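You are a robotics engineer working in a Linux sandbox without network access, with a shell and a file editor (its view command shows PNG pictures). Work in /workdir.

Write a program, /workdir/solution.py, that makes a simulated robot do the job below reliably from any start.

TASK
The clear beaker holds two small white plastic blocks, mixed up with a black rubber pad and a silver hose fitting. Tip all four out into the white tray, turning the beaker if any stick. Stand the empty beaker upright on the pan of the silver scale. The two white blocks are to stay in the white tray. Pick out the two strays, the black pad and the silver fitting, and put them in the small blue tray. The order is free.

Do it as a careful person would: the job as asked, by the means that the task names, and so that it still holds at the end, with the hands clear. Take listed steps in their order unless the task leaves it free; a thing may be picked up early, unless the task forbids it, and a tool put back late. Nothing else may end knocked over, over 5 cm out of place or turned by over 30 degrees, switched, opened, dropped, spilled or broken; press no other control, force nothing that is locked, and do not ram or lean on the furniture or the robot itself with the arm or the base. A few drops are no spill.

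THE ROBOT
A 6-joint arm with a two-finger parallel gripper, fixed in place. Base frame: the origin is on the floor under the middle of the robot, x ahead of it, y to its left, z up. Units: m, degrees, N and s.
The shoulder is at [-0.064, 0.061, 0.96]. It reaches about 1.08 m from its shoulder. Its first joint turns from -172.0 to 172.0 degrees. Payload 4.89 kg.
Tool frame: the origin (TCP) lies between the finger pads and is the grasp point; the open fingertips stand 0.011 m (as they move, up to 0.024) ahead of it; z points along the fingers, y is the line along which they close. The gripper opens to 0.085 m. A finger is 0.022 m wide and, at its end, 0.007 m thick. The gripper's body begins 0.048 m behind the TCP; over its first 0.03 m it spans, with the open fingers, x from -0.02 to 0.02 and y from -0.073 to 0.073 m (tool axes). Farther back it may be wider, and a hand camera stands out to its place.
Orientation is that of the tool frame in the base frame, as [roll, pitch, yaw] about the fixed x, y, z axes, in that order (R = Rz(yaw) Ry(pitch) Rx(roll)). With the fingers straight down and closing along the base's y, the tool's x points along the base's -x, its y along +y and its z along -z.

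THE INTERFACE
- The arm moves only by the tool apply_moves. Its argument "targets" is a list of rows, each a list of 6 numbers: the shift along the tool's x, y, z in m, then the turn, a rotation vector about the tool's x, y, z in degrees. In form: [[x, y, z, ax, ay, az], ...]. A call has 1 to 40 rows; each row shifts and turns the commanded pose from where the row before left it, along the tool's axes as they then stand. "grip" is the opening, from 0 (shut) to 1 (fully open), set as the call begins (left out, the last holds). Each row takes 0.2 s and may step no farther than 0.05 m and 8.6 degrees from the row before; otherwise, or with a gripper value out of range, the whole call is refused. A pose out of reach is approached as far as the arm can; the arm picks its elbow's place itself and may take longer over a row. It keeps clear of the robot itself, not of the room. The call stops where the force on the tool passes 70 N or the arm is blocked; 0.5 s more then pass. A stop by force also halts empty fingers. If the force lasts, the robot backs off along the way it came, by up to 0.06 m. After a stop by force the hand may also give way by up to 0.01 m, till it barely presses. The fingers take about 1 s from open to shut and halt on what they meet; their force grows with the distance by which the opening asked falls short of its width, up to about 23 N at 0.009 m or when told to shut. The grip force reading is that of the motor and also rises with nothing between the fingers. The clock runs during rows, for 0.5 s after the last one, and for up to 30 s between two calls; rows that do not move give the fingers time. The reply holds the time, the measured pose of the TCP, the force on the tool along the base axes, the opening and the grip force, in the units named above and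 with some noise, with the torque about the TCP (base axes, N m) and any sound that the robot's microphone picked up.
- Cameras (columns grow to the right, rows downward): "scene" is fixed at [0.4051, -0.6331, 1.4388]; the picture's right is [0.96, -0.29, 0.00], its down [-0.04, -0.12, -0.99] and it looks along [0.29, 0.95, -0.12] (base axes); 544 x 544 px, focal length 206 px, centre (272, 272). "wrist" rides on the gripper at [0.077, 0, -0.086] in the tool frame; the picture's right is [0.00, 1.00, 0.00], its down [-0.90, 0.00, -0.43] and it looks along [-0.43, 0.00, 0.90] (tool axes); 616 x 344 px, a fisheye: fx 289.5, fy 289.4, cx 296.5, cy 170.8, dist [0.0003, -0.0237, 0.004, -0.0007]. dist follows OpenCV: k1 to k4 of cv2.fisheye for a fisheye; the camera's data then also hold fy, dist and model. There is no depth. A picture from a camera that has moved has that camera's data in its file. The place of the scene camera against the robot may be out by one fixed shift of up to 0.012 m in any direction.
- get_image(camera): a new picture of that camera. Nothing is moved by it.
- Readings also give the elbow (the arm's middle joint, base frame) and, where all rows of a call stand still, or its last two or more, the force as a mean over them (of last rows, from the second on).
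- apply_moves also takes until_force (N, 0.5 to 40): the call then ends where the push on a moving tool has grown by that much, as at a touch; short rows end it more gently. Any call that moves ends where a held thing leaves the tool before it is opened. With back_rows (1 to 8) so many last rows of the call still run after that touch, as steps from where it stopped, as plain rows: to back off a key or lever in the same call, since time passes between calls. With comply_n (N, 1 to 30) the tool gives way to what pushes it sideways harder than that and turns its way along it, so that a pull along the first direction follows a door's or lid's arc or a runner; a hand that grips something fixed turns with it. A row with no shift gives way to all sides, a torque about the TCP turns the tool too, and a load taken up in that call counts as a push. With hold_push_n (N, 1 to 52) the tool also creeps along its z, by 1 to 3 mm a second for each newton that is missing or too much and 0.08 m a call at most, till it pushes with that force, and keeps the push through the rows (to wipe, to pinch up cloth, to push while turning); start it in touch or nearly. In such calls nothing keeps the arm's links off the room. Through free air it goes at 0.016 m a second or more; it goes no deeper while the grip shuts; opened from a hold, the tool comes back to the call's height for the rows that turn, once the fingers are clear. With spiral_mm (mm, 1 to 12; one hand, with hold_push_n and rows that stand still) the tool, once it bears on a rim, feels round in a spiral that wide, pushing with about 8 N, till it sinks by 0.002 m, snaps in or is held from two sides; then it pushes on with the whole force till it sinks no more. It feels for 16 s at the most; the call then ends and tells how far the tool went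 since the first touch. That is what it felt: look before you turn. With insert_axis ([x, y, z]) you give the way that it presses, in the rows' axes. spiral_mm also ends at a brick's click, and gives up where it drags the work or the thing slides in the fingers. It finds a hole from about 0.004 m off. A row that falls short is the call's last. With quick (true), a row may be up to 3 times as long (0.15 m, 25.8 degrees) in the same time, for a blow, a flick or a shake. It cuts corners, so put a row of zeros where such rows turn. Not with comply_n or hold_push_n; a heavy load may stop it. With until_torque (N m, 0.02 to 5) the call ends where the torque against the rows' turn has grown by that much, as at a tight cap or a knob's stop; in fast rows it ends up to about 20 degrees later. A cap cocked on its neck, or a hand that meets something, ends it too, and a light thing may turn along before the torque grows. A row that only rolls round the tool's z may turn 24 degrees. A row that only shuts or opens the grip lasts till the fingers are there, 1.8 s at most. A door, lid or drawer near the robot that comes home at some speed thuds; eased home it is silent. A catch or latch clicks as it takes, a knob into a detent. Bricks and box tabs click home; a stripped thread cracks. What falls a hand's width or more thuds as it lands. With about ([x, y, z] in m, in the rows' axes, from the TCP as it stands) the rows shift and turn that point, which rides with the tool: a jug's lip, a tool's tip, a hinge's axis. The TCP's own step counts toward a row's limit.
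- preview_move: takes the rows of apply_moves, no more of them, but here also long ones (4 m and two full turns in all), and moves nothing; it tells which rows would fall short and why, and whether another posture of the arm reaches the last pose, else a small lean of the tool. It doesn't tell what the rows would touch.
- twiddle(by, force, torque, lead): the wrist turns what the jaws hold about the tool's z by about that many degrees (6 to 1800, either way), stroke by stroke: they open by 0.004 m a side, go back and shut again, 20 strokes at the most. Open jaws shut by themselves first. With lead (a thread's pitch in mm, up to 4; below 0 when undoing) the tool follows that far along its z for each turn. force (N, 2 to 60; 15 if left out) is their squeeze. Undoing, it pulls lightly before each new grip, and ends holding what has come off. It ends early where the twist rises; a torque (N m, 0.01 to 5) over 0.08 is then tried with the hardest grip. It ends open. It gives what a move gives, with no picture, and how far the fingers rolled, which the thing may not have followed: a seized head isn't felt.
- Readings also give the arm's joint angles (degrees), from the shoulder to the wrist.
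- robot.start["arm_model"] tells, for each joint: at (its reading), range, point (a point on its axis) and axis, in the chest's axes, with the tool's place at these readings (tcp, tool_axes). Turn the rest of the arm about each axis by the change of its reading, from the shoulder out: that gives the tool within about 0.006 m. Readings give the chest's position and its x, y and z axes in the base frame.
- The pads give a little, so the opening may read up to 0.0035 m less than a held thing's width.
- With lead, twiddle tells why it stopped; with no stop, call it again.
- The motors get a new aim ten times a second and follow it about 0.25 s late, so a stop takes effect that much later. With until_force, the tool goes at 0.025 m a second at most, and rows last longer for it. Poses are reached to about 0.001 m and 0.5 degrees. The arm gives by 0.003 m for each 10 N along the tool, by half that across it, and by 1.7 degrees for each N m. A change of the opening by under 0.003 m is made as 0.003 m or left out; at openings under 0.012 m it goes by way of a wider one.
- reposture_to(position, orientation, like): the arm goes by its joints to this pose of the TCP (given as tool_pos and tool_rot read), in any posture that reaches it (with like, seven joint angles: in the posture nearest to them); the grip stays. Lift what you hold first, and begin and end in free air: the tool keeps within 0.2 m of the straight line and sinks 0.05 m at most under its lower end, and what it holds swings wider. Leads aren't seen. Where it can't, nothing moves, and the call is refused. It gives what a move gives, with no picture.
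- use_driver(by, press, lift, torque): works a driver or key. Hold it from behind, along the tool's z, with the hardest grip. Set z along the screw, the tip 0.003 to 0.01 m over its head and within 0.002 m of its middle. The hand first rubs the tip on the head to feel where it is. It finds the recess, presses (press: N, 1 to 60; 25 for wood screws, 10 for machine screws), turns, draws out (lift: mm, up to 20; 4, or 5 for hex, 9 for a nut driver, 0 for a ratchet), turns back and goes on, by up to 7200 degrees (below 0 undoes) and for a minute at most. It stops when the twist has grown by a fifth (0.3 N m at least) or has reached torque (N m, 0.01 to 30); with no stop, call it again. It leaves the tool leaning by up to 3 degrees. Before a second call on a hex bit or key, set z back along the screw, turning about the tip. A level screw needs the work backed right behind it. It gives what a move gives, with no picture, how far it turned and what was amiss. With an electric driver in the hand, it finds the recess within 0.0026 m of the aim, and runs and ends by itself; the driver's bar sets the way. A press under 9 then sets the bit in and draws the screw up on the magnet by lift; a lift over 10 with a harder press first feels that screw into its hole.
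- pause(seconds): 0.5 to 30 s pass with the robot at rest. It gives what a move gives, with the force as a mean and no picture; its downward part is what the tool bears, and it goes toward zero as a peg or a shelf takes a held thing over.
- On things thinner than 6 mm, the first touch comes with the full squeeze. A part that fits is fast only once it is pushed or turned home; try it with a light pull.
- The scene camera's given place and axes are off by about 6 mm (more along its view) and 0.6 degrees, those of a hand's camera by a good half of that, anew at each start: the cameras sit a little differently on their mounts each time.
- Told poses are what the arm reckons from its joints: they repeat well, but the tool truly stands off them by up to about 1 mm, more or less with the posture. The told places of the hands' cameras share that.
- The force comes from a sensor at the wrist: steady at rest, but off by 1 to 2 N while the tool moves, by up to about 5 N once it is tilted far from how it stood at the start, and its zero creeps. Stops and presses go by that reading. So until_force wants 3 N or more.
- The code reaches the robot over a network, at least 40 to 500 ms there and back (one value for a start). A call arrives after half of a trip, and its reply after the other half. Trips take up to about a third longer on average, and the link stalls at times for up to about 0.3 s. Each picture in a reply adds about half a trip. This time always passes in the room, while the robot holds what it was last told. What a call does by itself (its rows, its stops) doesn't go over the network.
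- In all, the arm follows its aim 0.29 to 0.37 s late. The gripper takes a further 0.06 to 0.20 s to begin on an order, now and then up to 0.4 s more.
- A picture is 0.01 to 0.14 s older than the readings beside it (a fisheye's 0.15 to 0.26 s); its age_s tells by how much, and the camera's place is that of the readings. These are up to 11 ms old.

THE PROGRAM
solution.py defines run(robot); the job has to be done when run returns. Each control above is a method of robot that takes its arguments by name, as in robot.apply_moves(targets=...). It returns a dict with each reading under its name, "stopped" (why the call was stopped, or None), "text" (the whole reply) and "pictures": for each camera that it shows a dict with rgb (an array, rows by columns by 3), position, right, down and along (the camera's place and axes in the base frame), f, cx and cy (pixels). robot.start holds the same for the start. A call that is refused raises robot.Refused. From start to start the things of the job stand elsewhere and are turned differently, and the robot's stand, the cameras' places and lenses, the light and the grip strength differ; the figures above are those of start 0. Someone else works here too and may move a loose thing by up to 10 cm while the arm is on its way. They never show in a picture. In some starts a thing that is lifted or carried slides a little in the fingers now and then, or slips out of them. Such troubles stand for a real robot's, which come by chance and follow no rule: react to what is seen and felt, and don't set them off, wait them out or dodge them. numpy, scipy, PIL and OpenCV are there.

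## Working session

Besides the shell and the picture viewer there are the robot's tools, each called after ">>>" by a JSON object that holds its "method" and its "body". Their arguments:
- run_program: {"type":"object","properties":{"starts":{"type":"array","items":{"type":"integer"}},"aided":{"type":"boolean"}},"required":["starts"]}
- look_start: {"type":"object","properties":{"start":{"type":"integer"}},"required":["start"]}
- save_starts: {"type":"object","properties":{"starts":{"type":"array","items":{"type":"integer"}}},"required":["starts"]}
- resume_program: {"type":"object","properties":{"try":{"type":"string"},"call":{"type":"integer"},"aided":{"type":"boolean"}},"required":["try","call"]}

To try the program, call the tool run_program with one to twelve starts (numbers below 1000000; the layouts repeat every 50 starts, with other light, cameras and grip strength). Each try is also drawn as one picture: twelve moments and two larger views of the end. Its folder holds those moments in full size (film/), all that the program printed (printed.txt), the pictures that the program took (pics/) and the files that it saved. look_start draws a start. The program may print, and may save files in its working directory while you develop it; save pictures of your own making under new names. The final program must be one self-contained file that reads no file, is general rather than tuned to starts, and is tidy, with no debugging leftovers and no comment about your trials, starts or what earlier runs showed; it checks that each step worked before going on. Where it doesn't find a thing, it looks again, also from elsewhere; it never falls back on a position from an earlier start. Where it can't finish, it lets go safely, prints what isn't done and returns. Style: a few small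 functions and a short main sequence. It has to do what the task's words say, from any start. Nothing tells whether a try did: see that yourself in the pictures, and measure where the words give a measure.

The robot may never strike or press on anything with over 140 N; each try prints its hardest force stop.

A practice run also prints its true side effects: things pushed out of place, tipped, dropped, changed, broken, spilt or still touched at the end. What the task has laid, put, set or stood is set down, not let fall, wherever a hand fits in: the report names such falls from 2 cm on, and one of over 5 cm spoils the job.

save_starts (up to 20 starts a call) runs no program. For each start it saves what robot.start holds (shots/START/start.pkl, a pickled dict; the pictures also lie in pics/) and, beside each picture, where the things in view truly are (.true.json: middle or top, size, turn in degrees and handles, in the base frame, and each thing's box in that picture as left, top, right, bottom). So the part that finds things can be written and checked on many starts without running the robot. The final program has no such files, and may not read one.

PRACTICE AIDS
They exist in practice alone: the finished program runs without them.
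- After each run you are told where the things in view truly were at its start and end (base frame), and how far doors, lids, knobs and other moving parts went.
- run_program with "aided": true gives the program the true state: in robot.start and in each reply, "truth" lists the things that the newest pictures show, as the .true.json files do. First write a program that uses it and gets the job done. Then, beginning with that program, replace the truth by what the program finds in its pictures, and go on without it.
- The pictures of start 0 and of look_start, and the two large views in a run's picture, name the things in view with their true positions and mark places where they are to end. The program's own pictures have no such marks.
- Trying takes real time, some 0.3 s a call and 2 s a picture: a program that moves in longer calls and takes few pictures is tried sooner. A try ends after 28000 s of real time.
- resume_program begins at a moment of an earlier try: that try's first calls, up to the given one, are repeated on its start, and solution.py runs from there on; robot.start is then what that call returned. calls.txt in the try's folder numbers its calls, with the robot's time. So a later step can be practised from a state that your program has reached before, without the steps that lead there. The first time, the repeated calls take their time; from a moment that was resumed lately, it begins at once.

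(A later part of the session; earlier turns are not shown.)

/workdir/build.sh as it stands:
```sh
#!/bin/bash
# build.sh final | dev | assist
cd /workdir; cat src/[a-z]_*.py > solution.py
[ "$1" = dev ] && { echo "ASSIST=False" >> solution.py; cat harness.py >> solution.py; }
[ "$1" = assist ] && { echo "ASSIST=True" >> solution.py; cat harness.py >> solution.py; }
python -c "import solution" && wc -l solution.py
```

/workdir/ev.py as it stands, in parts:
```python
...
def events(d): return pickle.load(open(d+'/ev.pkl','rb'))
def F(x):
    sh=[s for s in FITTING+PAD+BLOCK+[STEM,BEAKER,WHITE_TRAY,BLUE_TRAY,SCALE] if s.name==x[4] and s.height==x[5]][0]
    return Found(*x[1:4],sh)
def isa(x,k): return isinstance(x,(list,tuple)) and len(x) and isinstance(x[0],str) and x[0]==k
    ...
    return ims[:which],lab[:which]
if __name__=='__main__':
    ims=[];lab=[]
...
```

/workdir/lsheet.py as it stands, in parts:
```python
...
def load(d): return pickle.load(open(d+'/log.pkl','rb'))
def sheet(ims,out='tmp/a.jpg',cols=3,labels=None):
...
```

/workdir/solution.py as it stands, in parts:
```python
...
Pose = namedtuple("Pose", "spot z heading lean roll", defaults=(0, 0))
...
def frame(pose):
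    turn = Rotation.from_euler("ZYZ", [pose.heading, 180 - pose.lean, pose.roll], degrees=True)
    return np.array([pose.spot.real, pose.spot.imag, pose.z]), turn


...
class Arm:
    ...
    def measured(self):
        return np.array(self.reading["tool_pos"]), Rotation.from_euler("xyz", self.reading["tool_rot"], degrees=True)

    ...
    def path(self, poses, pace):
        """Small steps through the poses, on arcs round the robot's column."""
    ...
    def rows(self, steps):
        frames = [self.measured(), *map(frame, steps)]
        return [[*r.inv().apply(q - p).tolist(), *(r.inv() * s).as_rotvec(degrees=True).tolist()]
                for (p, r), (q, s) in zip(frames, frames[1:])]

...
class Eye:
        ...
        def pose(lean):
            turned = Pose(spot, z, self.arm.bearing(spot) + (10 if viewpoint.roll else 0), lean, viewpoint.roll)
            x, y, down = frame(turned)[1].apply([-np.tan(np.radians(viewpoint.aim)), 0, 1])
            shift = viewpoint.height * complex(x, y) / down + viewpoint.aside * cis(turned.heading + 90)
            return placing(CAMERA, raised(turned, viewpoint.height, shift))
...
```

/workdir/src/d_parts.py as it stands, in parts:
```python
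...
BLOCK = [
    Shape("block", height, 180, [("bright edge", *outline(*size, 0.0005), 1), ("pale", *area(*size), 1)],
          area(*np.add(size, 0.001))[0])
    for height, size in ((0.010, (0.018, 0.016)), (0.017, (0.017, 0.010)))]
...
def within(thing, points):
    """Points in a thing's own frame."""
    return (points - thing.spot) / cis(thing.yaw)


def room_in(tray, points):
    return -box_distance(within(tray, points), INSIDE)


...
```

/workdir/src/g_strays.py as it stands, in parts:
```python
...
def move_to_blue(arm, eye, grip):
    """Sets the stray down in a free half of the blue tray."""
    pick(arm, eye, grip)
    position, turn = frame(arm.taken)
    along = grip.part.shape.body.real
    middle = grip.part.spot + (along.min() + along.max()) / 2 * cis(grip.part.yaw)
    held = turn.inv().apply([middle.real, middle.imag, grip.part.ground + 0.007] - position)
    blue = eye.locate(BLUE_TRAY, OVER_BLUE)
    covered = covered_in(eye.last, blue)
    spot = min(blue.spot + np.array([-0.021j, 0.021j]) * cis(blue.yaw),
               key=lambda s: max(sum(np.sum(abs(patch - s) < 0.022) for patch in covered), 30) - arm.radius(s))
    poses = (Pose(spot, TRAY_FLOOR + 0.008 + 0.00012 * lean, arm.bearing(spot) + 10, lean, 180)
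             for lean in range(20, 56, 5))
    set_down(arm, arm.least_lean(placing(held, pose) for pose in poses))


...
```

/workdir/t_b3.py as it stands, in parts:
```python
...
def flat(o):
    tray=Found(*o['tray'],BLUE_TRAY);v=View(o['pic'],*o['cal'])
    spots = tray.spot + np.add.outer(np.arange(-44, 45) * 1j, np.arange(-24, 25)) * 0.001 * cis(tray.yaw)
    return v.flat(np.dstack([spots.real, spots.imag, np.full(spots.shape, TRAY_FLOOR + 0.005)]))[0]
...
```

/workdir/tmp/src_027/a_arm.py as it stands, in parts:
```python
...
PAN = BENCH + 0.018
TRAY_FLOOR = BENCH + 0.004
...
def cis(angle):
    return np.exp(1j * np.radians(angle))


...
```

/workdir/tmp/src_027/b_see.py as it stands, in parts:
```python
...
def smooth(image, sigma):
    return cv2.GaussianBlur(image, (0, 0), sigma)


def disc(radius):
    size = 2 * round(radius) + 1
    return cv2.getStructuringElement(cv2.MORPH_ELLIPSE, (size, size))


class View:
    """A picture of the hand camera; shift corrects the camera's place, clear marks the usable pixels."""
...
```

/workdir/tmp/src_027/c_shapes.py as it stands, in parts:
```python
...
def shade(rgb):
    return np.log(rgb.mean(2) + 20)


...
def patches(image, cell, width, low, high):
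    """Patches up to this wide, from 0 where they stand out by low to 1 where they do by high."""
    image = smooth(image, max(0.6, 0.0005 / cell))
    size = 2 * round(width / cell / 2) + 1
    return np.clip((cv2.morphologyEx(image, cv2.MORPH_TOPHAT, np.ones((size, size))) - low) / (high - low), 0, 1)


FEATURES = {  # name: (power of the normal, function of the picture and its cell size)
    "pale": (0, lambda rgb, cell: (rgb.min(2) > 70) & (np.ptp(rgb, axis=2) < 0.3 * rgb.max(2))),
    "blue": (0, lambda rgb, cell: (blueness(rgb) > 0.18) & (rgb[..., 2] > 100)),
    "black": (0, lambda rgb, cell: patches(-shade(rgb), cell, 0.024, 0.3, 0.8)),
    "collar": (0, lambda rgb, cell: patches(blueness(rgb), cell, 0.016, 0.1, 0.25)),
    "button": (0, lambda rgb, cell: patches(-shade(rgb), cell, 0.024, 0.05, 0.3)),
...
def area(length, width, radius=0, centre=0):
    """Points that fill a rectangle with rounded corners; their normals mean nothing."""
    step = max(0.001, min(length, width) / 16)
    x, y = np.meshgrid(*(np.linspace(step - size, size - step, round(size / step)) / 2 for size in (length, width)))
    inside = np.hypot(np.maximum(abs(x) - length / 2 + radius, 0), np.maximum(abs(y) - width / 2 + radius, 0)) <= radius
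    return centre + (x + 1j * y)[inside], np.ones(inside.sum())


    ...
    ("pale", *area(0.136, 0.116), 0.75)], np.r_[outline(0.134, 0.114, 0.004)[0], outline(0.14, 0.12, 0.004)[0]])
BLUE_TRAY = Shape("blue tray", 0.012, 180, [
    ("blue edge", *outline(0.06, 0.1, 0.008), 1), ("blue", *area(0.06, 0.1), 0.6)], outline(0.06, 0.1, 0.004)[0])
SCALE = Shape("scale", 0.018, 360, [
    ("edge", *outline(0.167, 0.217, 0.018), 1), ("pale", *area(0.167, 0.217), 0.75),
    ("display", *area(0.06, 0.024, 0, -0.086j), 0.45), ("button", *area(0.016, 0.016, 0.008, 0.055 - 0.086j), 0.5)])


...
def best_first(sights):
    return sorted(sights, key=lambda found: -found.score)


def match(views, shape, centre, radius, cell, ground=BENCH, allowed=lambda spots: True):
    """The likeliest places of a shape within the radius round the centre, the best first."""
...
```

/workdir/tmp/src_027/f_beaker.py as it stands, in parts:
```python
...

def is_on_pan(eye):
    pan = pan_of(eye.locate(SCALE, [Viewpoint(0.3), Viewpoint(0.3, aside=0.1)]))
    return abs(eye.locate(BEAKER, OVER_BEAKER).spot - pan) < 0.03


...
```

View /workdir/tmp/a.jpg

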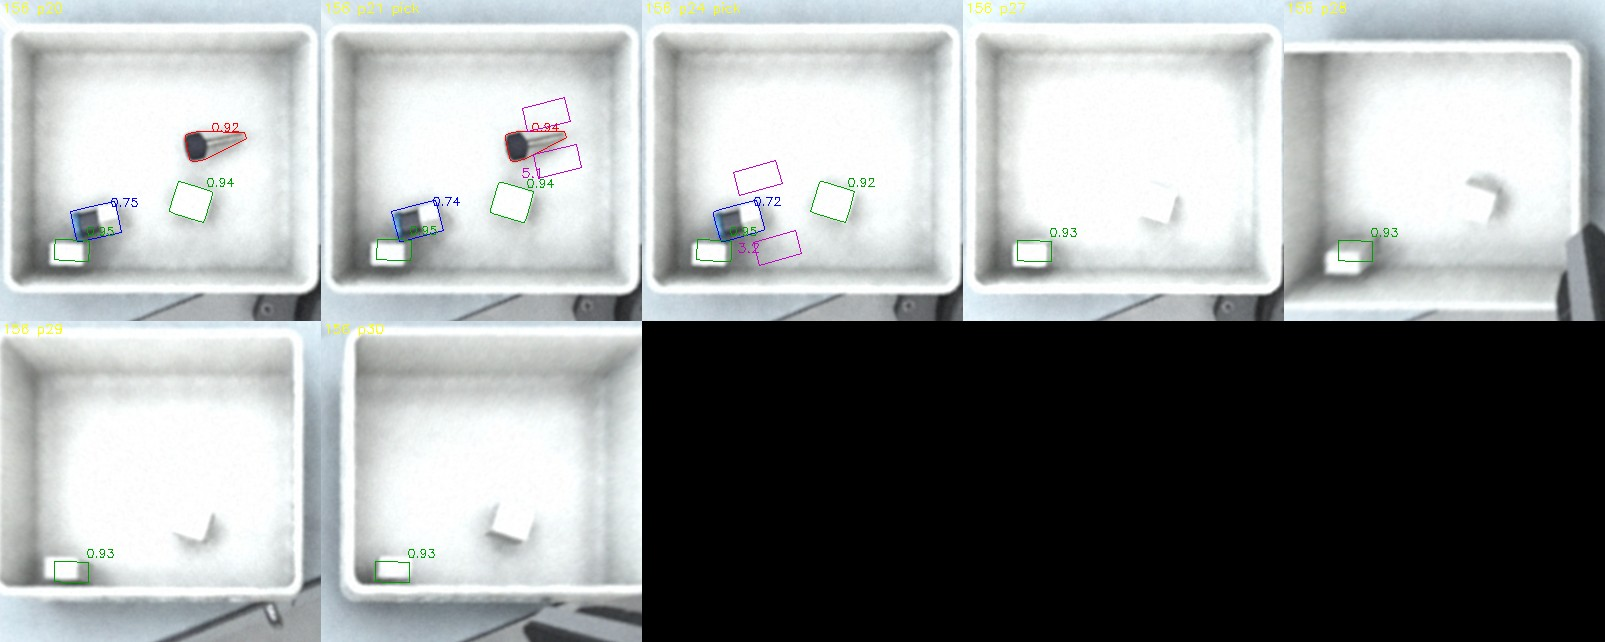

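```bash
cd /workdir && python - <<'E'
from ev import *
s=pickle.load(open(sorted(glob.glob('shots/*/start.pkl'))[0],'rb'))
print(s['arm_model']['range'],s['arm_model']['point'][0])
d='runs/032_start150';E=events(d);L=load(d)
for e in E:
    if e['kind']=='match' and e['name']=='scale': print(e['pic'],e['at'],[(np.round(x[0],3),round(x[1]),round(float(x[2]),2)) for x in e['out'][:4]])
ks=[e['pic'] for e in E if e['kind']=='match' and e['name']=='scale' and e['nviews']==1][:2]
sheet([np.ascontiguousarray(L[k]['pic']['rgb']) for k in [0,1,2]+ks],'tmp/a.jpg',3,[str(k) for k in [0,1,2]+ks])
d='runs/032_start156';E=events(d);L=load(d);cal=[e for e in E if e['kind']=='calibrate'][0]['out']
for e in E:
    if e['kind']=='parts_in':
        tray=F([x for x in e['args'] if isa(x,'Found')][0]);v=View(L[e['pic']]['pic'],*cal)
        o=best_first(p for sh in BLOCK for p in match([v],sh,tray.spot,.085,.0006,TRAY_FLOOR,lambda s:room_in(tray,s)>.002))
        print(e['pic'],round(v.rgb.mean()),[(np.round(within(tray,p.spot)*1000),round(p.score,2)) for p in o[:6]])
E
```

```text
[[-170.0, 170.0], [-95.0, 112.0], [0.0, 0.0], [2.0, 164.0], [-66.0, 273.0], [-170.0, 170.0], [-175.0, 175.0]] [0.06, 0.0, 0.0]
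7 attempts/survey/finds [(np.complex128(0.928+0.219j), 50, 0.42), (np.complex128(0.515+0.555j), 314, 0.38), (np.complex128(0.674+0.715j), 34, 0.28), (np.complex128(1.02-0.03j), 130, 0.26)]
8 attempts/survey/finds/locate [(np.complex128(0.853+0.302j), 135, 0.44), (np.complex128(0.951+0.204j), 133, 0.43)]
9 attempts/survey/finds/locate [(np.complex128(0.861+0.294j), 135, 0.56), (np.complex128(0.934+0.401j), 349, 0.16)]
17 attempts/weigh/past_beaker/locate [(np.complex128(0.858+0.261j), 141, 0.1), (np.complex128(0.973+0.368j), 312, 0.02)]
18 attempts/weigh/past_beaker/locate [(np.complex128(0.827+0.313j), 222, 0.36)]
19 attempts/weigh/past_beaker/locate [(np.complex128(0.814+0.294j), 215, 0.13), (np.complex128(0.833+0.42j), 314, 0.04), (np.complex128(0.753+0.413j), 191, 0.04)]
20 181 [(np.complex128(-44+45j), np.float64(0.95)), (np.complex128(15+21j), np.float64(0.94)), (np.complex128(14+23j), np.float64(0.67)), (np.complex128(-46+45j), np.float64(0.63)), (np.complex128(-4+32j), np.float64(0.6)), (np.complex128(41+37j), np.float64(0.59))]
21 179 [(np.complex128(-44+45j), np.float64(0.95)), (np.complex128(15+21j), np.float64(0.94)), (np.complex128(-46+46j), np.float64(0.7)), (np.complex128(14+23j), np.float64(0.67)), (np.complex128(40+33j), np.float64(0.63)), (np.complex128(42+6j), np.float64(0.58))]
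24 182 [(np.complex128(-44+45j), np.float64(0.95)), (np.complex128(15+21j), np.float64(0.92)), (np.complex128(14+22j), np.float64(0.67)), (np.complex128(-46+46j), np.float64(0.62)), (np.complex128(-24+29j), np.float64(0.59)), (np.complex128(-5+27j), np.float64(0.59))]
27 193 [(np.complex128(-45+45j), np.float64(0.93)), (np.complex128(-47+46j), np.float64(0.65)), (np.complex128(18+21j), np.float64(0.58)), (np.complex128(16+21j), np.float64(0.55)), (np.complex128(11+43j), np.float64(0.53)), (np.complex128(3+40j), np.float64(0.51))]
28 183 [(np.complex128(-44+45j), np.float64(0.94)), (np.complex128(-48+48j), np.float64(0.85)), (np.complex128(15+21j), np.float64(0.7)), (np.complex128(22+18j), np.float64(0.68)), (np.complex128(41+29j), np.float64(0.53)), (np.complex128(42+25j), np.float64(0.51))]
29 183 [(np.complex128(-45+45j), np.float64(0.94)), (np.complex128(-49+48j), np.float64(0.76)), (np.complex128(38+38j), np.float64(0.55)), (np.complex128(14+42j), np.float64(0.54)), (np.complex128(29+42j), np.float64(0.5)), (np.complex128(41+38j), np.float64(0.49))]
30 168 [(np.complex128(-45+44j), np.float64(0.91)), (np.complex128(-44+47j), np.float64(0.72)), (np.complex128(15+20j), np.float64(0.7)), (np.complex128(11+24j), np.float64(0.67)), (np.complex128(-64+55j), np.float64(0.66)), (np.complex128(37+35j), np.float64(0.56))]
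```

View /workdir/tmp/a.jpg

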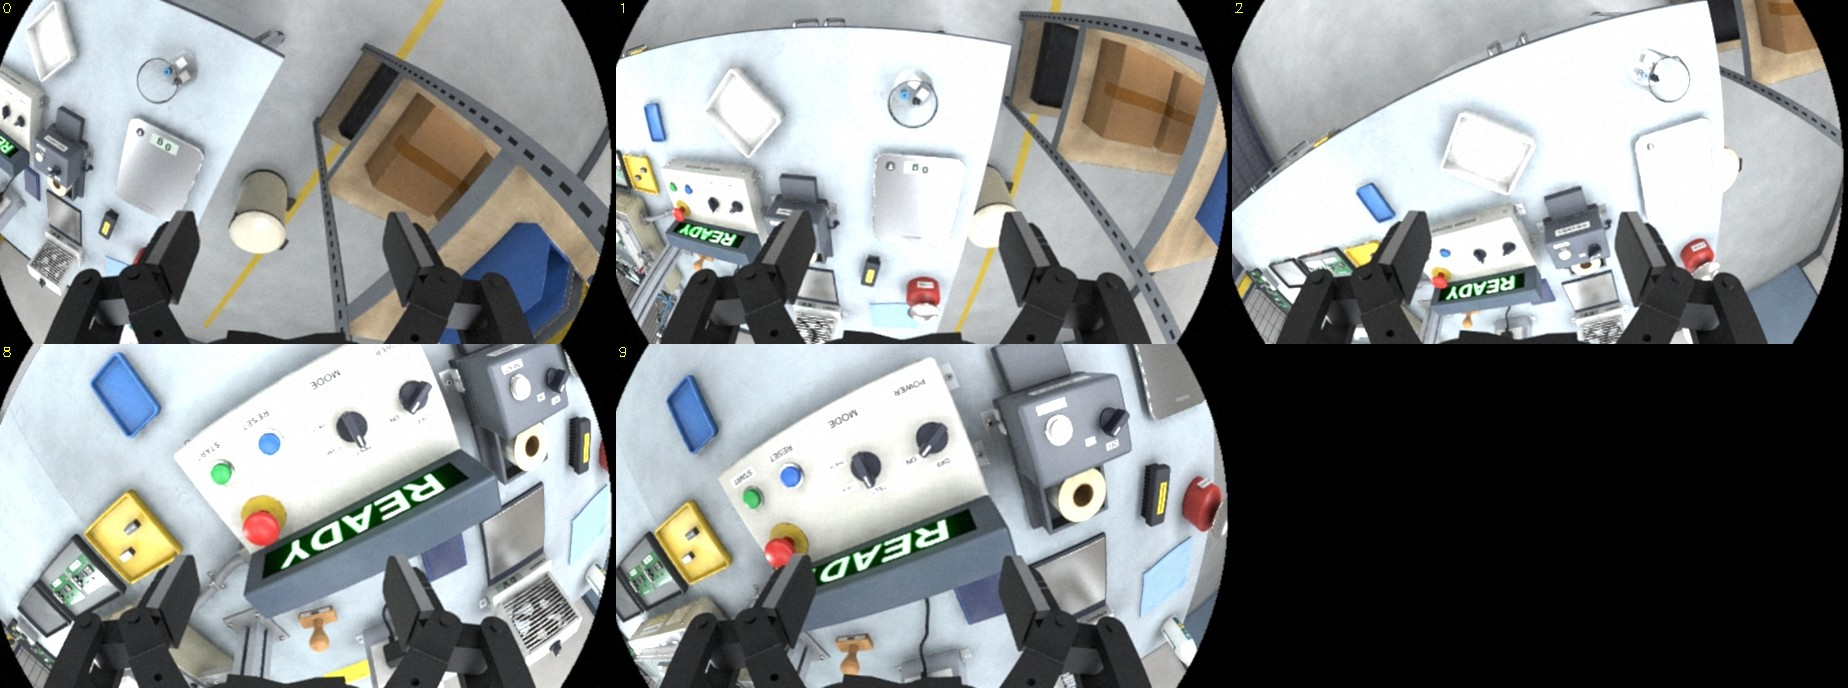

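```bash
cd /workdir && nproc && cat > t_scale.py <<'E'
from ev import *
from multiprocessing import Pool
cv2.setNumThreads(1)
if len(sys.argv)>1: exec(open(sys.argv[1]).read())
def one(d):
    try: E=events(d);cal=[e for e in E if e['kind']=='calibrate'][0]['out']
    except Exception: return
    L=load(d);ms=[e for e in E if e['kind']=='match' and e['name']=='scale']
    T=.5155+.5555j if d.endswith('032_start150') else [e for e in ms if 'is_on_pan' in e['at']][0]['out'][0][0]
    fan=[View(e['pic'],*cal) for e in L[:7]]
    o=match(fan,SCALE,.06+0j,.96,.003,allowed=lambda s:s.real>-.05)
    tr=max([f.score for f in o if abs(f.spot-T)<.03],default=0);fa=[f for f in o if abs(f.spot-T)>.03]
    close=[];past=[];false=[0]
    for k,e in enumerate(L[7:],7):
        if not any(w in e['tag'] for w in('finds','is_on_pan','past_beaker')): continue
        clear=cal[1].copy()
        if e['width']<.08:
            clear[185:]=False;c=round(e['pic']['cx']);clear[:,c-100:c+100]=False
        v=View(e['pic'],cal[0],clear)
        mine=[m for m in ms if m['pic']==k and m['nviews']==1 and abs(m['centre']-T)<.03]
        if mine:
            s=max([f.score for f in match([v],SCALE,T,.03,.0015)],default=0)
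            if e['width']>.08: close.append(s)
            elif mine[0]['out'] and mine[0]['out'][0][2]>.35: past.append(s)
        elif 'finds' in e['tag']:
            false+=[f.score for f in match([v],SCALE,complex(*v.origin[:2]),.3,.002) if abs(f.spot-T)>.05]
    return d[5:].replace('_start',':'),tr,max([f.score for f in fa],default=0),min(close,default=1),min(past,default=1),max(false)
if __name__=='__main__':
    R=[r for r in Pool().map(one,sorted(glob.glob('runs/02[14-7]*_start*')+glob.glob('runs/03[1-9]*_start*'))) if r]
    for i,(n,sg) in enumerate((('sweep true',1),('sweep false',-1),('close true',1),('past true',1),('close false',-1)),1):
        print(n,'median %.2f'%np.median([r[i] for r in R]),' '.join(f'{r[0]}={r[i]:.2f}' for r in sorted(R,key=lambda r:sg*r[i])[:6]))
    print('ratio',' '.join(f'{r[0]}={r[1]/r[2]:.2f}' for r in sorted(R,key=lambda r:r[1]/(r[2]+1e-9))[:6]))
E
time python t_scale.py
```

```text
2
Still running in the background as job /tmp/bash_jobs.1000/a163b7d31f76 (pid 8830).
```

```bash
cd /workdir && ps aux | grep t_scale | head; cat /tmp/bash_jobs.1000/a163b7d31f76/std*; free -m
```

```text
agent     9168  0.0  0.0   4320  2648 ?        S    00:42   0:00 grep t_scale
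2
               total        used        free      shared  buff/cache   available
Mem:            3984         549        3078          13         592        3435
Swap:              0           0           0
```

```bash
sleep 45; cat /tmp/bash_jobs.1000/a163b7d31f76/std*
```

```text
real	20m8.987s
user	39m10.613s
sys	0m9.150s
2
sweep true median 0.76 032:150=0.38 026:50=0.42 031:135=0.49 031:129=0.60 027:121=0.62 032:138=0.66
sweep false median 0.43 027:122=0.56 021:22=0.55 025:32=0.54 025:37=0.53 024:24=0.52 032:154=0.52
close true median 0.74 031:135=0.44 026:58=0.63 026:50=0.64 027:115=0.64 031:128=0.65 021:22=0.65
past true median 0.62 026:63=0.52 021:22=0.58 027:112=0.58 025:38=0.58 025:30=0.58 032:138=0.58
close false median 0.07 032:150=0.56 031:123=0.53 027:115=0.52 031:133=0.51 027:119=0.48 031:129=0.41
ratio 032:150=0.89 026:50=1.01 031:135=1.21 032:138=1.34 032:152=1.36 024:27=1.39
```

```bash
cd /workdir && cat > t_scale_set.py <<'E'
from ev import *
from multiprocessing import Pool
cv2.setNumThreads(1)
def crop(views,spot,yaw,cell):
    s=spot+np.add.outer(np.arange(-.15,.15,cell)*1j,np.arange(-.12,.12,cell))*cis(yaw);P=np.dstack([s.real,s.imag,np.full(s.shape,PAN)])
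    out=[]
    for v in views:
        rgb,seen=v.flat(P);w=ndimage.minimum_filter(seen,5)/np.sum((P-v.origin)**2,-1)**6
        out.append((np.uint8(rgb),np.float32(w)))
    top=sorted(out,key=lambda o:-o[1].sum())[:3]
    return top
def one(d):
    try: E=events(d);cal=[e for e in E if e['kind']=='calibrate'][0]['out']
    except Exception: return []
    L=load(d);ms=[e for e in E if e['kind']=='match' and e['name']=='scale'];out=[];n=d[5:].replace('_start',':')
    T=.5155+.5555j if d.endswith('032_start150') else [e for e in ms if 'is_on_pan' in e['at']][0]['out'][0][0]
    fan=[View(e['pic'],*cal) for e in L[:7]]
    for f in ms[0]['out'][:3]: out.append((n,'sweep',abs(f[0]-T)<.03,f[2],.003,crop(fan,f[0],f[1],.003)))
    def view(k):
        clear=cal[1].copy();e=L[k]
        if e['width']<.08: clear[185:]=False;c=round(e['pic']['cx']);clear[:,c-100:c+100]=False
        return View(e['pic'],cal[0],clear)
    for m in ms[1:]:
        if m['nviews']==1 and m['out'] and m['out'][0][2]>.3:
            f=m['out'][0];out.append((n,'past' if 'past' in m['at'] else 'close',abs(f[0]-T)<.03,f[2],.0015,crop([view(m['pic'])],f[0],f[1],.0015)))
    for k,e in enumerate(L[7:12],7):
        if 'finds' in e['tag'] and abs(complex(*e['pic']['position'][:2])-(.85+.28j))<.33:
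            for f in match([view(k)],SCALE,.87+.27j,.14,.003)[:1]:
                if f.score>.2 and abs(f.spot-T)>.05: out.append((n,'close',False,f.score,.0015,crop([view(k)],f.spot,f.yaw,.0015)))
    return out
if __name__=='__main__':
    R=sum(Pool().map(one,sorted(glob.glob('runs/02[14-7]*_start*')+glob.glob('runs/03[1-9]*_start*'))),[])
    pickle.dump(R,open('tmp/sset.pkl','wb'));print(len(R))
E
time python t_scale_set.py && python - <<'E'
from ev import *
R=pickle.load(open('tmp/sset.pkl','rb'))
def im(r): 
    w=sum(o[1] for o in r[5])+1e-9
    return cv2.resize(np.uint8(sum(o[0]*(o[1]/w)[...,None] for o in r[5])),(160,200))
sel=sorted([r for r in R if r[2] and r[1]=='close'],key=lambda r:r[3])[:10]+sorted([r for r in R if r[2] and r[1]=='sweep'],key=lambda r:r[3])[:5]+sorted([r for r in R if r[2] and r[1]=='past'],key=lambda r:r[3])[:5]+sorted([r for r in R if not r[2] and r[1]=='close'],key=lambda r:-r[3])[:10]+sorted([r for r in R if not r[2] and r[1]=='sweep'],key=lambda r:-r[3])[:10]
sheet([im(r) for r in sel],'tmp/a.jpg',10,[f'{r[0][4:]} {r[1]} {r[3]:.2f}' for r in sel])
E
```

```text
539
real	0m39.652s
user	0m58.889s
sys	0m1.867s
```

View /workdir/tmp/a.jpg

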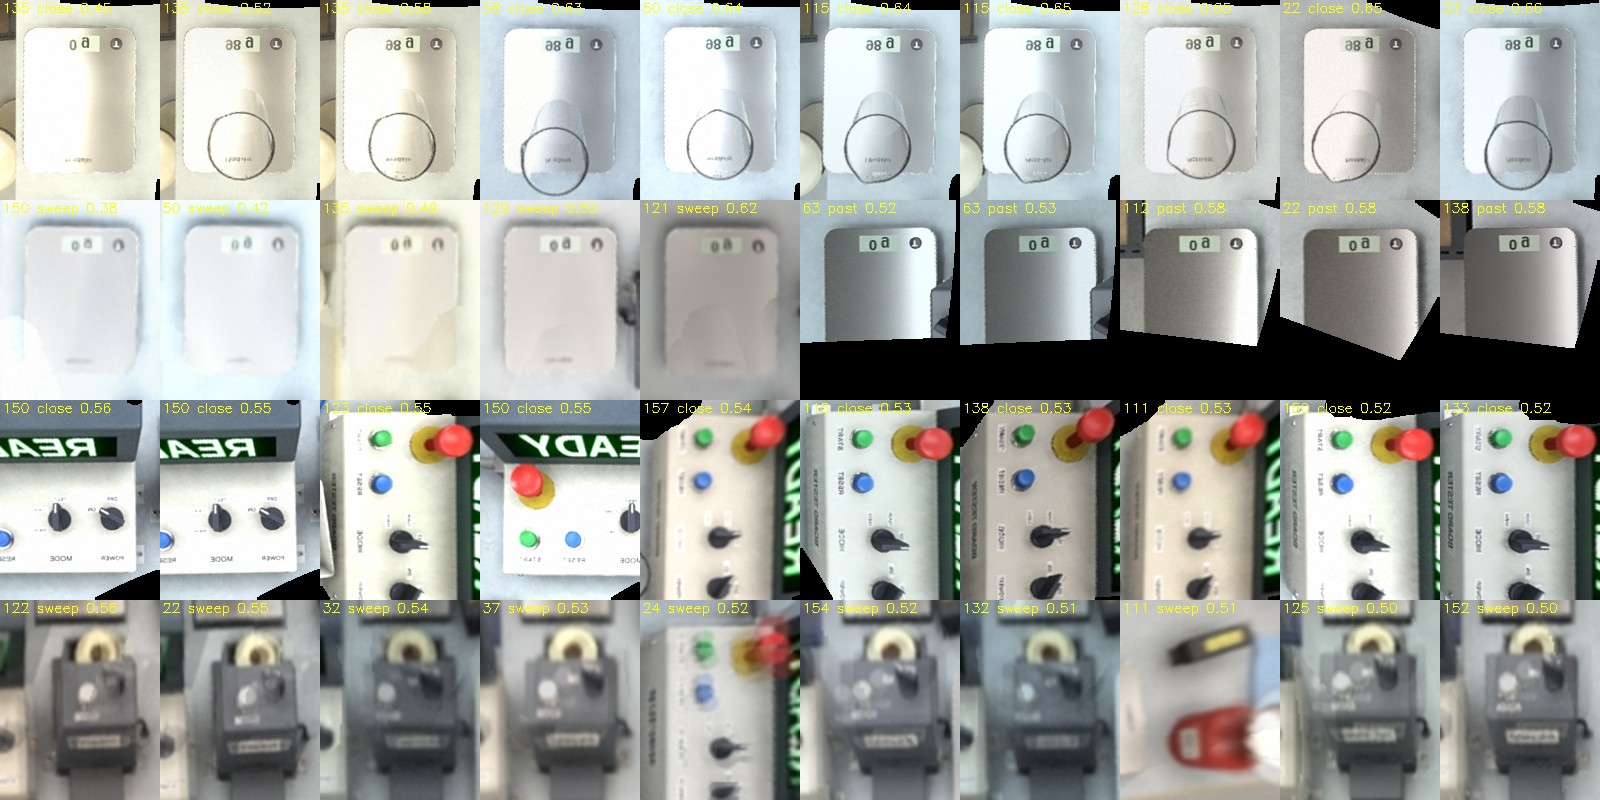

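```bash
cd /workdir && cat > t_s2.py <<'E'
from ev import *
R=pickle.load(open('tmp/sset.pkl','rb'))
def plain(rgb,cell,reach=.012,th=.15):
    rgb=np.float32(cv2.medianBlur(np.uint8(rgb),2*round(.005/cell)+1))
    image=shade(rgb)
    return cv2.dilate(abs(image-smooth(image,.008/cell)),disc(reach/cell))<th
def sup(r,f,pts):
    w=sum(o[1] for o in r[5])+1e-9;m=sum(f(np.float32(o[0]),r[4])*o[1] for o in r[5])/w
    return ndimage.map_coordinates(np.float32(m),[(pts.imag+.15)/r[4],(pts.real+.12)/r[4]],order=1).mean()
def rep(name,f,pts):
    v=np.array([sup(r,f,pts) for r in R]);s=np.array([r[3] for r in R]);o=name
    for k,t in(('sweep',1),('close',1),('past',1),('sweep',0),('close',0)):
        m=np.array([r[1]==k and r[2]==t for r in R])&((s>.35)|bool(t))
        o+=f"  {k}{'+' if t else '-'} "+'/'.join(f'{x:.2f}' for x in np.percentile(v[m],[0,5,50] if t else [50,95,100]))
    print(o);return v
if __name__=='__main__':
    P=area(.12,.11,0,.005j)[0]
    for reach in(.012,.02):
        for th in(.08,.12,.18): rep(f'plain {reach} {th}',lambda a,c:plain(a,c,reach,th),P)
    rep('display pale',FEATURES['pale'][1],area(.06,.024,0,-.086j)[0])
    rep('display',FEATURES['display'][1],area(.06,.024,0,-.086j)[0])
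    rep('button',FEATURES['button'][1],area(.016,.016,.008,.055-.086j)[0])
    rep('pale',FEATURES['pale'][1],area(.167,.217)[0])
E
python t_s2.py
```

```text
plain 0.012 0.08  sweep+ 0.94/0.96/0.99  close+ 0.58/0.69/0.85  past+ 0.96/0.97/1.00  sweep- 0.36/0.55/0.78  close- 0.45/0.58/0.59
plain 0.012 0.12  sweep+ 0.96/0.97/0.99  close+ 0.64/0.82/0.93  past+ 0.96/0.97/1.00  sweep- 0.47/0.67/0.81  close- 0.56/0.67/0.67
plain 0.012 0.18  sweep+ 0.97/0.98/1.00  close+ 0.69/0.89/0.99  past+ 0.96/0.97/1.00  sweep- 0.61/0.77/0.89  close- 0.69/0.73/0.74
plain 0.02 0.08  sweep+ 0.81/0.87/0.96  close+ 0.39/0.46/0.72  past+ 0.84/0.86/0.90  sweep- 0.10/0.26/0.66  close- 0.23/0.31/0.32
plain 0.02 0.12  sweep+ 0.86/0.89/0.97  close+ 0.45/0.66/0.86  past+ 0.88/0.90/0.96  sweep- 0.20/0.43/0.70  close- 0.33/0.44/0.46
plain 0.02 0.18  sweep+ 0.90/0.93/0.98  close+ 0.50/0.78/0.97  past+ 0.94/0.96/1.00  sweep- 0.34/0.58/0.78  close- 0.49/0.56/0.59
display pale  sweep+ 0.96/0.98/1.00  close+ 0.84/0.89/0.97  past+ 0.91/0.91/0.99  sweep- 0.73/0.90/0.96  close- 0.60/0.82/0.90
display  sweep+ 0.29/0.44/0.78  close+ 0.39/0.53/0.88  past+ 0.64/0.71/0.95  sweep- 0.59/0.82/0.89  close- 0.52/0.83/0.84
button  sweep+ 0.58/0.70/0.79  close+ 0.74/0.76/0.80  past+ 0.51/0.56/0.86  sweep- 0.69/0.87/0.91  close- 0.63/1.00/1.00
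pale  sweep+ 1.00/1.00/1.00  close+ 0.97/0.99/1.00  past+ 0.74/0.76/0.79  sweep- 0.83/0.90/0.95  close- 0.85/0.87/0.88
```

```bash
cd /workdir && python - <<'E'
from t_s2 import *
def plain(rgb,cell,reach,th,med=.005):
    image=np.log(np.float32(cv2.medianBlur(np.uint8(rgb.min(2)),2*round(med/cell)+1))+20)
    return cv2.dilate(patches(-image,cell,.05,th,2*th),disc(reach/cell))<.5
def plain2(rgb,cell,reach,th):
    image=cv2.morphologyEx(np.log(rgb.min(2)+20),cv2.MORPH_CLOSE,disc(.004/cell))
    return 1-cv2.dilate(patches(-image,cell,.05,th,2*th),disc(reach/cell))
P=area(.1,.1,0,.005j)[0]
for reach in(.02,.03):
    for th in(.15,.25,.35):
        rep(f'plain {reach} {th}',lambda a,c:plain(a,c,reach,th),P)
        rep(f'plain2 {reach} {th}',lambda a,c:plain2(a,c,reach,th),P)
E
```

```text
plain 0.02 0.15  sweep+ 0.96/0.97/0.99  close+ 0.45/0.70/0.98  past+ 0.98/1.00/1.00  sweep- 0.32/0.42/0.78  close- 0.44/0.48/0.48
plain2 0.02 0.15  sweep+ 0.96/0.97/0.99  close+ 0.68/0.85/0.99  past+ 0.98/0.99/1.00  sweep- 0.30/0.40/0.77  close- 0.43/0.47/0.47
plain 0.02 0.25  sweep+ 0.97/0.98/1.00  close+ 0.53/0.90/1.00  past+ 0.98/1.00/1.00  sweep- 0.39/0.48/0.80  close- 0.47/0.52/0.52
plain2 0.02 0.25  sweep+ 0.97/0.98/1.00  close+ 0.88/1.00/1.00  past+ 0.98/1.00/1.00  sweep- 0.34/0.45/0.79  close- 0.46/0.51/0.52
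plain 0.02 0.35  sweep+ 0.98/0.99/1.00  close+ 0.92/1.00/1.00  past+ 0.98/1.00/1.00  sweep- 0.49/0.71/0.84  close- 0.50/0.56/0.56
plain2 0.02 0.35  sweep+ 0.98/0.98/1.00  close+ 0.98/1.00/1.00  past+ 0.98/1.00/1.00  sweep- 0.43/0.56/0.83  close- 0.50/0.57/0.59
plain 0.03 0.15  sweep+ 0.89/0.92/0.98  close+ 0.25/0.52/0.91  past+ 0.97/0.98/1.00  sweep- 0.11/0.20/0.66  close- 0.16/0.21/0.21
plain2 0.03 0.15  sweep+ 0.89/0.92/0.98  close+ 0.56/0.77/0.97  past+ 0.96/0.97/1.00  sweep- 0.10/0.19/0.65  close- 0.15/0.18/0.19
plain 0.03 0.25  sweep+ 0.91/0.93/0.98  close+ 0.31/0.82/1.00  past+ 0.98/1.00/1.00  sweep- 0.18/0.27/0.68  close- 0.21/0.25/0.25
plain2 0.03 0.25  sweep+ 0.91/0.93/0.98  close+ 0.82/1.00/1.00  past+ 0.98/1.00/1.00  sweep- 0.14/0.23/0.67  close- 0.20/0.24/0.24
plain 0.03 0.35  sweep+ 0.93/0.95/0.99  close+ 0.85/1.00/1.00  past+ 0.98/1.00/1.00  sweep- 0.28/0.57/0.71  close- 0.25/0.27/0.28
plain2 0.03 0.35  sweep+ 0.93/0.94/0.99  close+ 0.97/1.00/1.00  past+ 0.98/1.00/1.00  sweep- 0.22/0.38/0.70  close- 0.25/0.32/0.35
```

```bash
cd /workdir && python - <<'E'
import re
p='src/c_shapes.py';s=open(p).read()
s=s.replace('''FEATURES = {  # name''','''def plain(rgb, cell):
    """Where no dark or coloured patch is near; thin lines don't count."""
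    image = cv2.morphologyEx(np.log(rgb.min(2) + 20), cv2.MORPH_CLOSE, disc(0.004 / cell))
    return 1 - cv2.dilate(patches(-image, cell, 0.05, 0.3, 0.6), disc(0.03 / cell))


FEATURES = {  # name''')
s=s.replace('''    "blue": (0,''','''    "plain": (0, plain),
    "blue": (0,''')
s=s.replace('''("pale", *area(0.167, 0.217), 0.75),
''','''("pale", *area(0.167, 0.217), 0.75),
    ("plain", *area(0.1, 0.1, 0, 0.005j), 0.9),
''')
open(p,'w').write(s)
E
python - <<'E'
from ev import *
import collections
R=collections.defaultdict(list)
for d in sorted(glob.glob('runs/02[14-7]*_start*')+glob.glob('runs/03[1-9]*_start*')):
    try: E=events(d)
    except Exception: continue
    n=d[5:].replace('_start',':')
    for name in('beaker','white tray','blue tray'):
        ms=[e for e in E if e['kind']=='match' and e['name']==name]
        if not ms or ms[0]['nviews']==1: continue
        T=[e for e in ms if e['nviews']==1 and 'finds' in e['at']][-1]['out'][0][0] if sum(e['nviews']>1 for e in ms)==1 else ms[0]['out'][0][0]
        tr=max([f[2] for f in ms[0]['out'] if abs(f[0]-T)<.11],default=0);fa=max([f[2] for f in ms[0]['out'] if abs(f[0]-T)>.11],default=0)
        cl=[e['out'][0][2] for e in ms if e['nviews']==1 and 'locate' in e['at'] and e['out'] and e['out'][0][2]>.35]
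        R[name].append((n,tr,fa,min(cl)))
for k,v in R.items():
    print(k,'ratio',' '.join(f'{r[0]}={r[1]:.2f}/{r[2]:.2f}' for r in sorted(v,key=lambda r:r[1]/(r[2]+1e-9))[:5]))
    print('   false max',max(r[2] for r in v).round(2),'close min',' '.join(f'{r[0]}={r[3]:.2f}' for r in sorted(v,key=lambda r:r[3])[:5]))
for d in('runs/032_start150','runs/026_start50','runs/031_start135','runs/027_start122'):
    E=events(d);L=load(d);cal=[e for e in E if e['kind']=='calibrate'][0]['out'];t=time.time()
    print(d,[(np.round(f.spot,2),round(f.score,2)) for f in match([View(e['pic'],*cal) for e in L[:7]],SCALE,.06+0j,.96,.003,allowed=lambda s:s.real>-.05)[:3]],round(time.time()-t,1))
E
grep -n "^78\|^ *78" runs/032_start150/calls.txt | cut -c1-400; cat kin.py | head -40
```

```text
78:78 201.2 s apply_moves
import numpy as np
from scipy.spatial.transform import Rotation as Rot
def fk(m,q):
    p=np.array(m['tcp']);R=np.array(m['tool_axes']).T
    pts=[np.array(x) for x in m['point']]
    for i in range(6,-1,-1):
        a=np.array(m['axis'][i])
        if np.linalg.norm(a)<.5: continue
        r=Rot.from_rotvec(a*np.radians(q[i]-m['at'][i])).as_matrix()
        c=np.array(m['point'][i])
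        p=c+r@(p-c);R=r@R
        for j in range(i+1,7): pts[j]=c+r@(pts[j]-c)
    return p,R,pts
if __name__=='__main__':
    import pickle
    np.set_printoptions(precision=4,suppress=True)
    m=pickle.load(open('shots/0/start.pkl','rb'))['arm_model']
    for q in ([0,0,0,90,90,90,0],[0,0,0,0,0,0,0],[0,0,0,90,90,0,0],[0,0,0,90,120,90,0],[0,0,0,90,90,90,30],[0,20,0,90,90,90,0],[0,0,0,110,90,90,0]):
        p,R,pts=fk(m,q);print(q,p,'x',R[:,0],'z',R[:,2]);print('   ',*pts[1:])Traceback (most recent call last):
  File "<stdin>", line 11, in <module>
IndexError: list index out of range
```

```bash
cd /workdir && python - <<'E'
from ev import *
import collections
R=collections.defaultdict(list)
for d in sorted(glob.glob('runs/02[14-7]*_start*')+glob.glob('runs/03[1-9]*_start*')):
    try: E=events(d)
    except Exception: continue
    n=d[5:].replace('_start',':')
    for name in('beaker','white tray','blue tray'):
        ms=[e for e in E if e['kind']=='match' and e['name']==name]
        if not ms or ms[0]['nviews']==1: continue
        good=[e['out'][0] for e in ms if e['nviews']==1 and e['out'] and e['out'][0][2]>.35 and 'locate' in e['at']];T=good[0][0]
        tr=max([f[2] for f in ms[0]['out'] if abs(f[0]-T)<.11],default=0);fa=max([f[2] for f in ms[0]['out'] if abs(f[0]-T)>.11],default=0)
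        R[name].append((n,tr,fa,min(g[2] for g in good)))
for k,v in R.items():
    print(k,'ratio',' '.join(f'{r[0]}={r[1]:.2f}/{r[2]:.2f}' for r in sorted(v,key=lambda r:r[1]/(r[2]+1e-9))[:5]))
    print('   false max',round(max(r[2] for r in v),2),'close min',' '.join(f'{r[0]}={r[3]:.2f}' for r in sorted(v,key=lambda r:r[3])[:5]))
for d in('runs/032_start150','runs/026_start50','runs/031_start135','runs/027_start122'):
    E=events(d);L=load(d);cal=[e for e in E if e['kind']=='calibrate'][0]['out'];t=time.time()
    print(d,[(np.round(f.spot,2),round(f.score,2)) for f in match([View(e['pic'],*cal) for e in L[:7]],SCALE,.06+0j,.96,.003,allowed=lambda s:s.real>-.05)[:3]],round(time.time()-t,1))
E
cat resume.py
./build.sh final; cat >> solution.py <<'E'
def run(robot):
    arm=Arm(robot);arm.pose=Pose(complex(*robot.start['tool_pos'][:2]),robot.start['tool_pos'][2],10,30,0)
    print(arm.pose,arm.measured()[1].as_matrix().round(2),frame(arm.pose)[1].as_matrix().round(2))
    for poses in ([arm.pose._replace(z=1.1),Pose(arm.column+.45*cis(75),1.2,75,5)],[arm.pose._replace(z=1.2)],[arm.pose._replace(lean=0),arm.pose._replace(z=1.1,lean=0),Pose(arm.column+.45*cis(75),1.2,75,5)],[arm.pose._replace(z=1.1,lean=0),Pose(arm.column+.45*cis(75),1.2,75,5)]):
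        print(robot.preview_move(targets=arm.rows(arm.path(poses,1)))['text'][:500])
E
```

```text
beaker ratio 032:157=0.56/0.31 021:12=0.57/0.31 025:37=0.59/0.33 026:70=0.57/0.31 032:156=0.62/0.33
   false max 0.37 close min 031:124=0.67 025:32=0.67 032:139=0.68 027:115=0.71 032:136=0.72
white tray ratio 026:59=0.21/0.11 031:135=0.32/0.09 032:150=0.34/0.09 032:137=0.57/0.15 026:52=0.35/0.09
   false max 0.15 close min 032:156=0.42 026:51=0.58 026:52=0.61 026:34=0.62 031:130=0.63
blue tray ratio 024:29=0.93/0.46 027:119=0.83/0.40 031:132=0.93/0.35 024:21=0.88/0.28 031:123=0.91/0.29
   false max 0.46 close min 027:116=0.84 026:34=0.87 024:24=0.88 024:28=0.89 032:153=0.89
runs/032_start150 [(np.complex128(0.52+0.55j), np.float64(0.38)), (np.complex128(0.62+0.71j), np.float64(0.22)), (np.complex128(0.98-0.06j), np.float64(0.18))] 19.8
runs/026_start50 [(np.complex128(0.52+0.56j), np.float64(0.42)), (np.complex128(0.98-0.06j), np.float64(0.22)), (np.complex128(0.61+0.7j), np.float64(0.22))] 19.8
runs/031_start135 [(np.complex128(0.57+0.57j), np.float64(0.49)), (np.complex128(0.8-0.36j), np.float64(0.12)), (np.complex128(0.31+0.61j), np.float64(0.12))] 20.2
runs/027_start122 [(np.complex128(0.82-0.32j), np.float64(0.82)), (np.complex128(0.48-0.67j), np.float64(0.12)), (np.complex128(0.7-0.54j), np.float64(0.11))] 19.2

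# ---- resume harness: RES=(dir, function)
def _resume(robot):
    import os
    E=pickle.load(open('/workdir/runs/'+RES+'/ev.pkl','rb'))
    arm=Arm.__new__(Arm);arm.robot=robot;arm.column=.06+0j;arm.shoulder=.96
    arm.reading=robot.apply_moves(targets=[[0]*6])
    p,R=arm.measured();s=complex(p[0],p[1]);h,b,r=R.as_euler('ZYZ',degrees=True);lean=180-b;j=arm.reading['joint angles']
    if lean<1: h=arm.bearing(s);r=h+j[-1]-j[0]
    else: h=arm.bearing(s)+wrap(h-arm.bearing(s));g=h+j[-1]-j[0];r=g+wrap(r-g)
    arm.pose=Pose(s,p[2],h,lean,r)
    eye=Eye(arm);eye.shift,eye.clear=[e for e in E if e['kind']=='calibrate'][0]['out']
    EV.append(dict(kind='calibrate',out=(eye.shift,eye.clear),args=[],pic=0,at=''))
    eye.first_sweep=[View(e['pic'],eye.shift,eye.clear) for e in pickle.load(open('/workdir/runs/'+RES+'/log.pkl','rb')) if e['tag']=='fan']
    for sh in(BEAKER,WHITE_TRAY,BLUE_TRAY,SCALE):
        m=[e for e in E if e['kind']=='match' and e['name']==sh.name and e['nviews']==1 and e['out'] and e['out'][0][2]>.35 and e['pic']<=PIC][-1]
        eye.places[sh.name]=Found(*m['out'][0],sh,PAN if sh is BEAKER else BENCH)
    TEST(arm,eye)
_run=_resume
969 solution.py
```

>>> {"method": "resume_program", "body": {"try": "032_start150", "call": 77}}

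```text
start 150: the program ran to its end; ended at 201 s after 4 calls; force stops 0; side effects: none; picture: runs/033_start150/film.png
truly, at the start (base frame, m): lab beaker middle [0.37, 0.375, 0.847], turned 14.0 degrees; weighing tray middle [0.636, 0.187, 0.817], turned -90.0 degrees; bench scale pan top [0.528, 0.57, 0.818], turned -45.0 degrees; weighing tray top [0.636, 0.187, 0.804], turned -90.0 degrees; spacer tray middle [0.871, -0.007, 0.807], turned -43.0 degrees; parts bin middle [-0.092, 0.785, 1.093], turned 135.0 degrees
truly, at the end (base frame, m): lab beaker middle [0.371, 0.375, 0.847], turned 25.0 degrees; weighing tray middle [0.636, 0.187, 0.817], turned -90.0 degrees; bench scale pan top [0.528, 0.57, 0.818], turned -45.0 degrees; weighing tray top [0.636, 0.187, 0.804], turned -90.0 degrees; guide block middle [0.67, 0.141, 0.809], turned -67.0 degrees; spacer tray middle [0.871, -0.007, 0.807], turned -43.0 degrees; hose fitting middle [0.647, 0.213, 0.811], turned -33.0 degrees; bench scale tare button middle [0.493, 0.457, 0.819], slid to -0.0 (shut 0.0, open 0.002); bench scale middle [0.515, 0.557, 0.809], turned -45.0 degrees; printer switch middle [0.708, 0.446, 0.895], turned to 60.0 degrees (shut 0.0, open 60.0); print button middle [0.743, 0.4, 0.89], slid to -0.0 (shut 0.0, open 0.004)
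truly, parts that move: bench scale tare button slides from 0 (shut) to 2 (open) mm: -0 at the start, -0 to -0 on the way, -0 at the end; emergency stop button slides from 0 (shut) to 8 (open) mm: 0 at the start, 0 to 0 on the way, 0 at the end; mode dial turns from 0 (shut) to 120 (open) degrees: 0 at the start, 0 to 0 on the way, 0 at the end; tester power switch turns from 0 (shut) to 60 (open) degrees: 60 at the start, 60 to 60 on the way, 60 at the end; printer switch turns from 0 (shut) to 60 (open) degrees: 60 at the start, 60 to 60 on the way, 60 at the end; outer toggle clamp turns from 0 (shut) to 58 (open) degrees: -0 at the start, -0 to -0 on the way, -0 at the end; alcohol dispenser dish slides from 0 (shut) to 12 (open) mm: -0 at the start, -0 to -0 on the way, -0 at the end; fan rotor turns from 0 (shut) to 360 (open) degrees: 0 at the start, 0 to 0 on the way, 0 at the end
Pose(spot=(0.3209+0.3665j), z=0.9836, heading=10, lean=30, roll=0) [[-0.85 -0.18  0.49]
 [-0.16  0.98  0.09]
 [-0.5   0.   -0.86]] [[-0.85 -0.17  0.49]
 [-0.15  0.98  0.09]
 [-0.5   0.   -0.87]]
would fall short: row 5, 6, 7, 8, 9, 10 (row 5: the arm would meet the robot's body; short by 0.005 m and 2.0 degrees; another posture of the arm reaches the last pose)
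would fall short: row 5, 6, 7 (row 5: the arm would meet the robot's body; short by 0.015 m and 0.0 degrees; no clear posture reaches the last pose from here; it does with the tool turned by [-13.0, -2.0, -7.0] degrees about the base axes)
every row is in reach
every row is in reach
```

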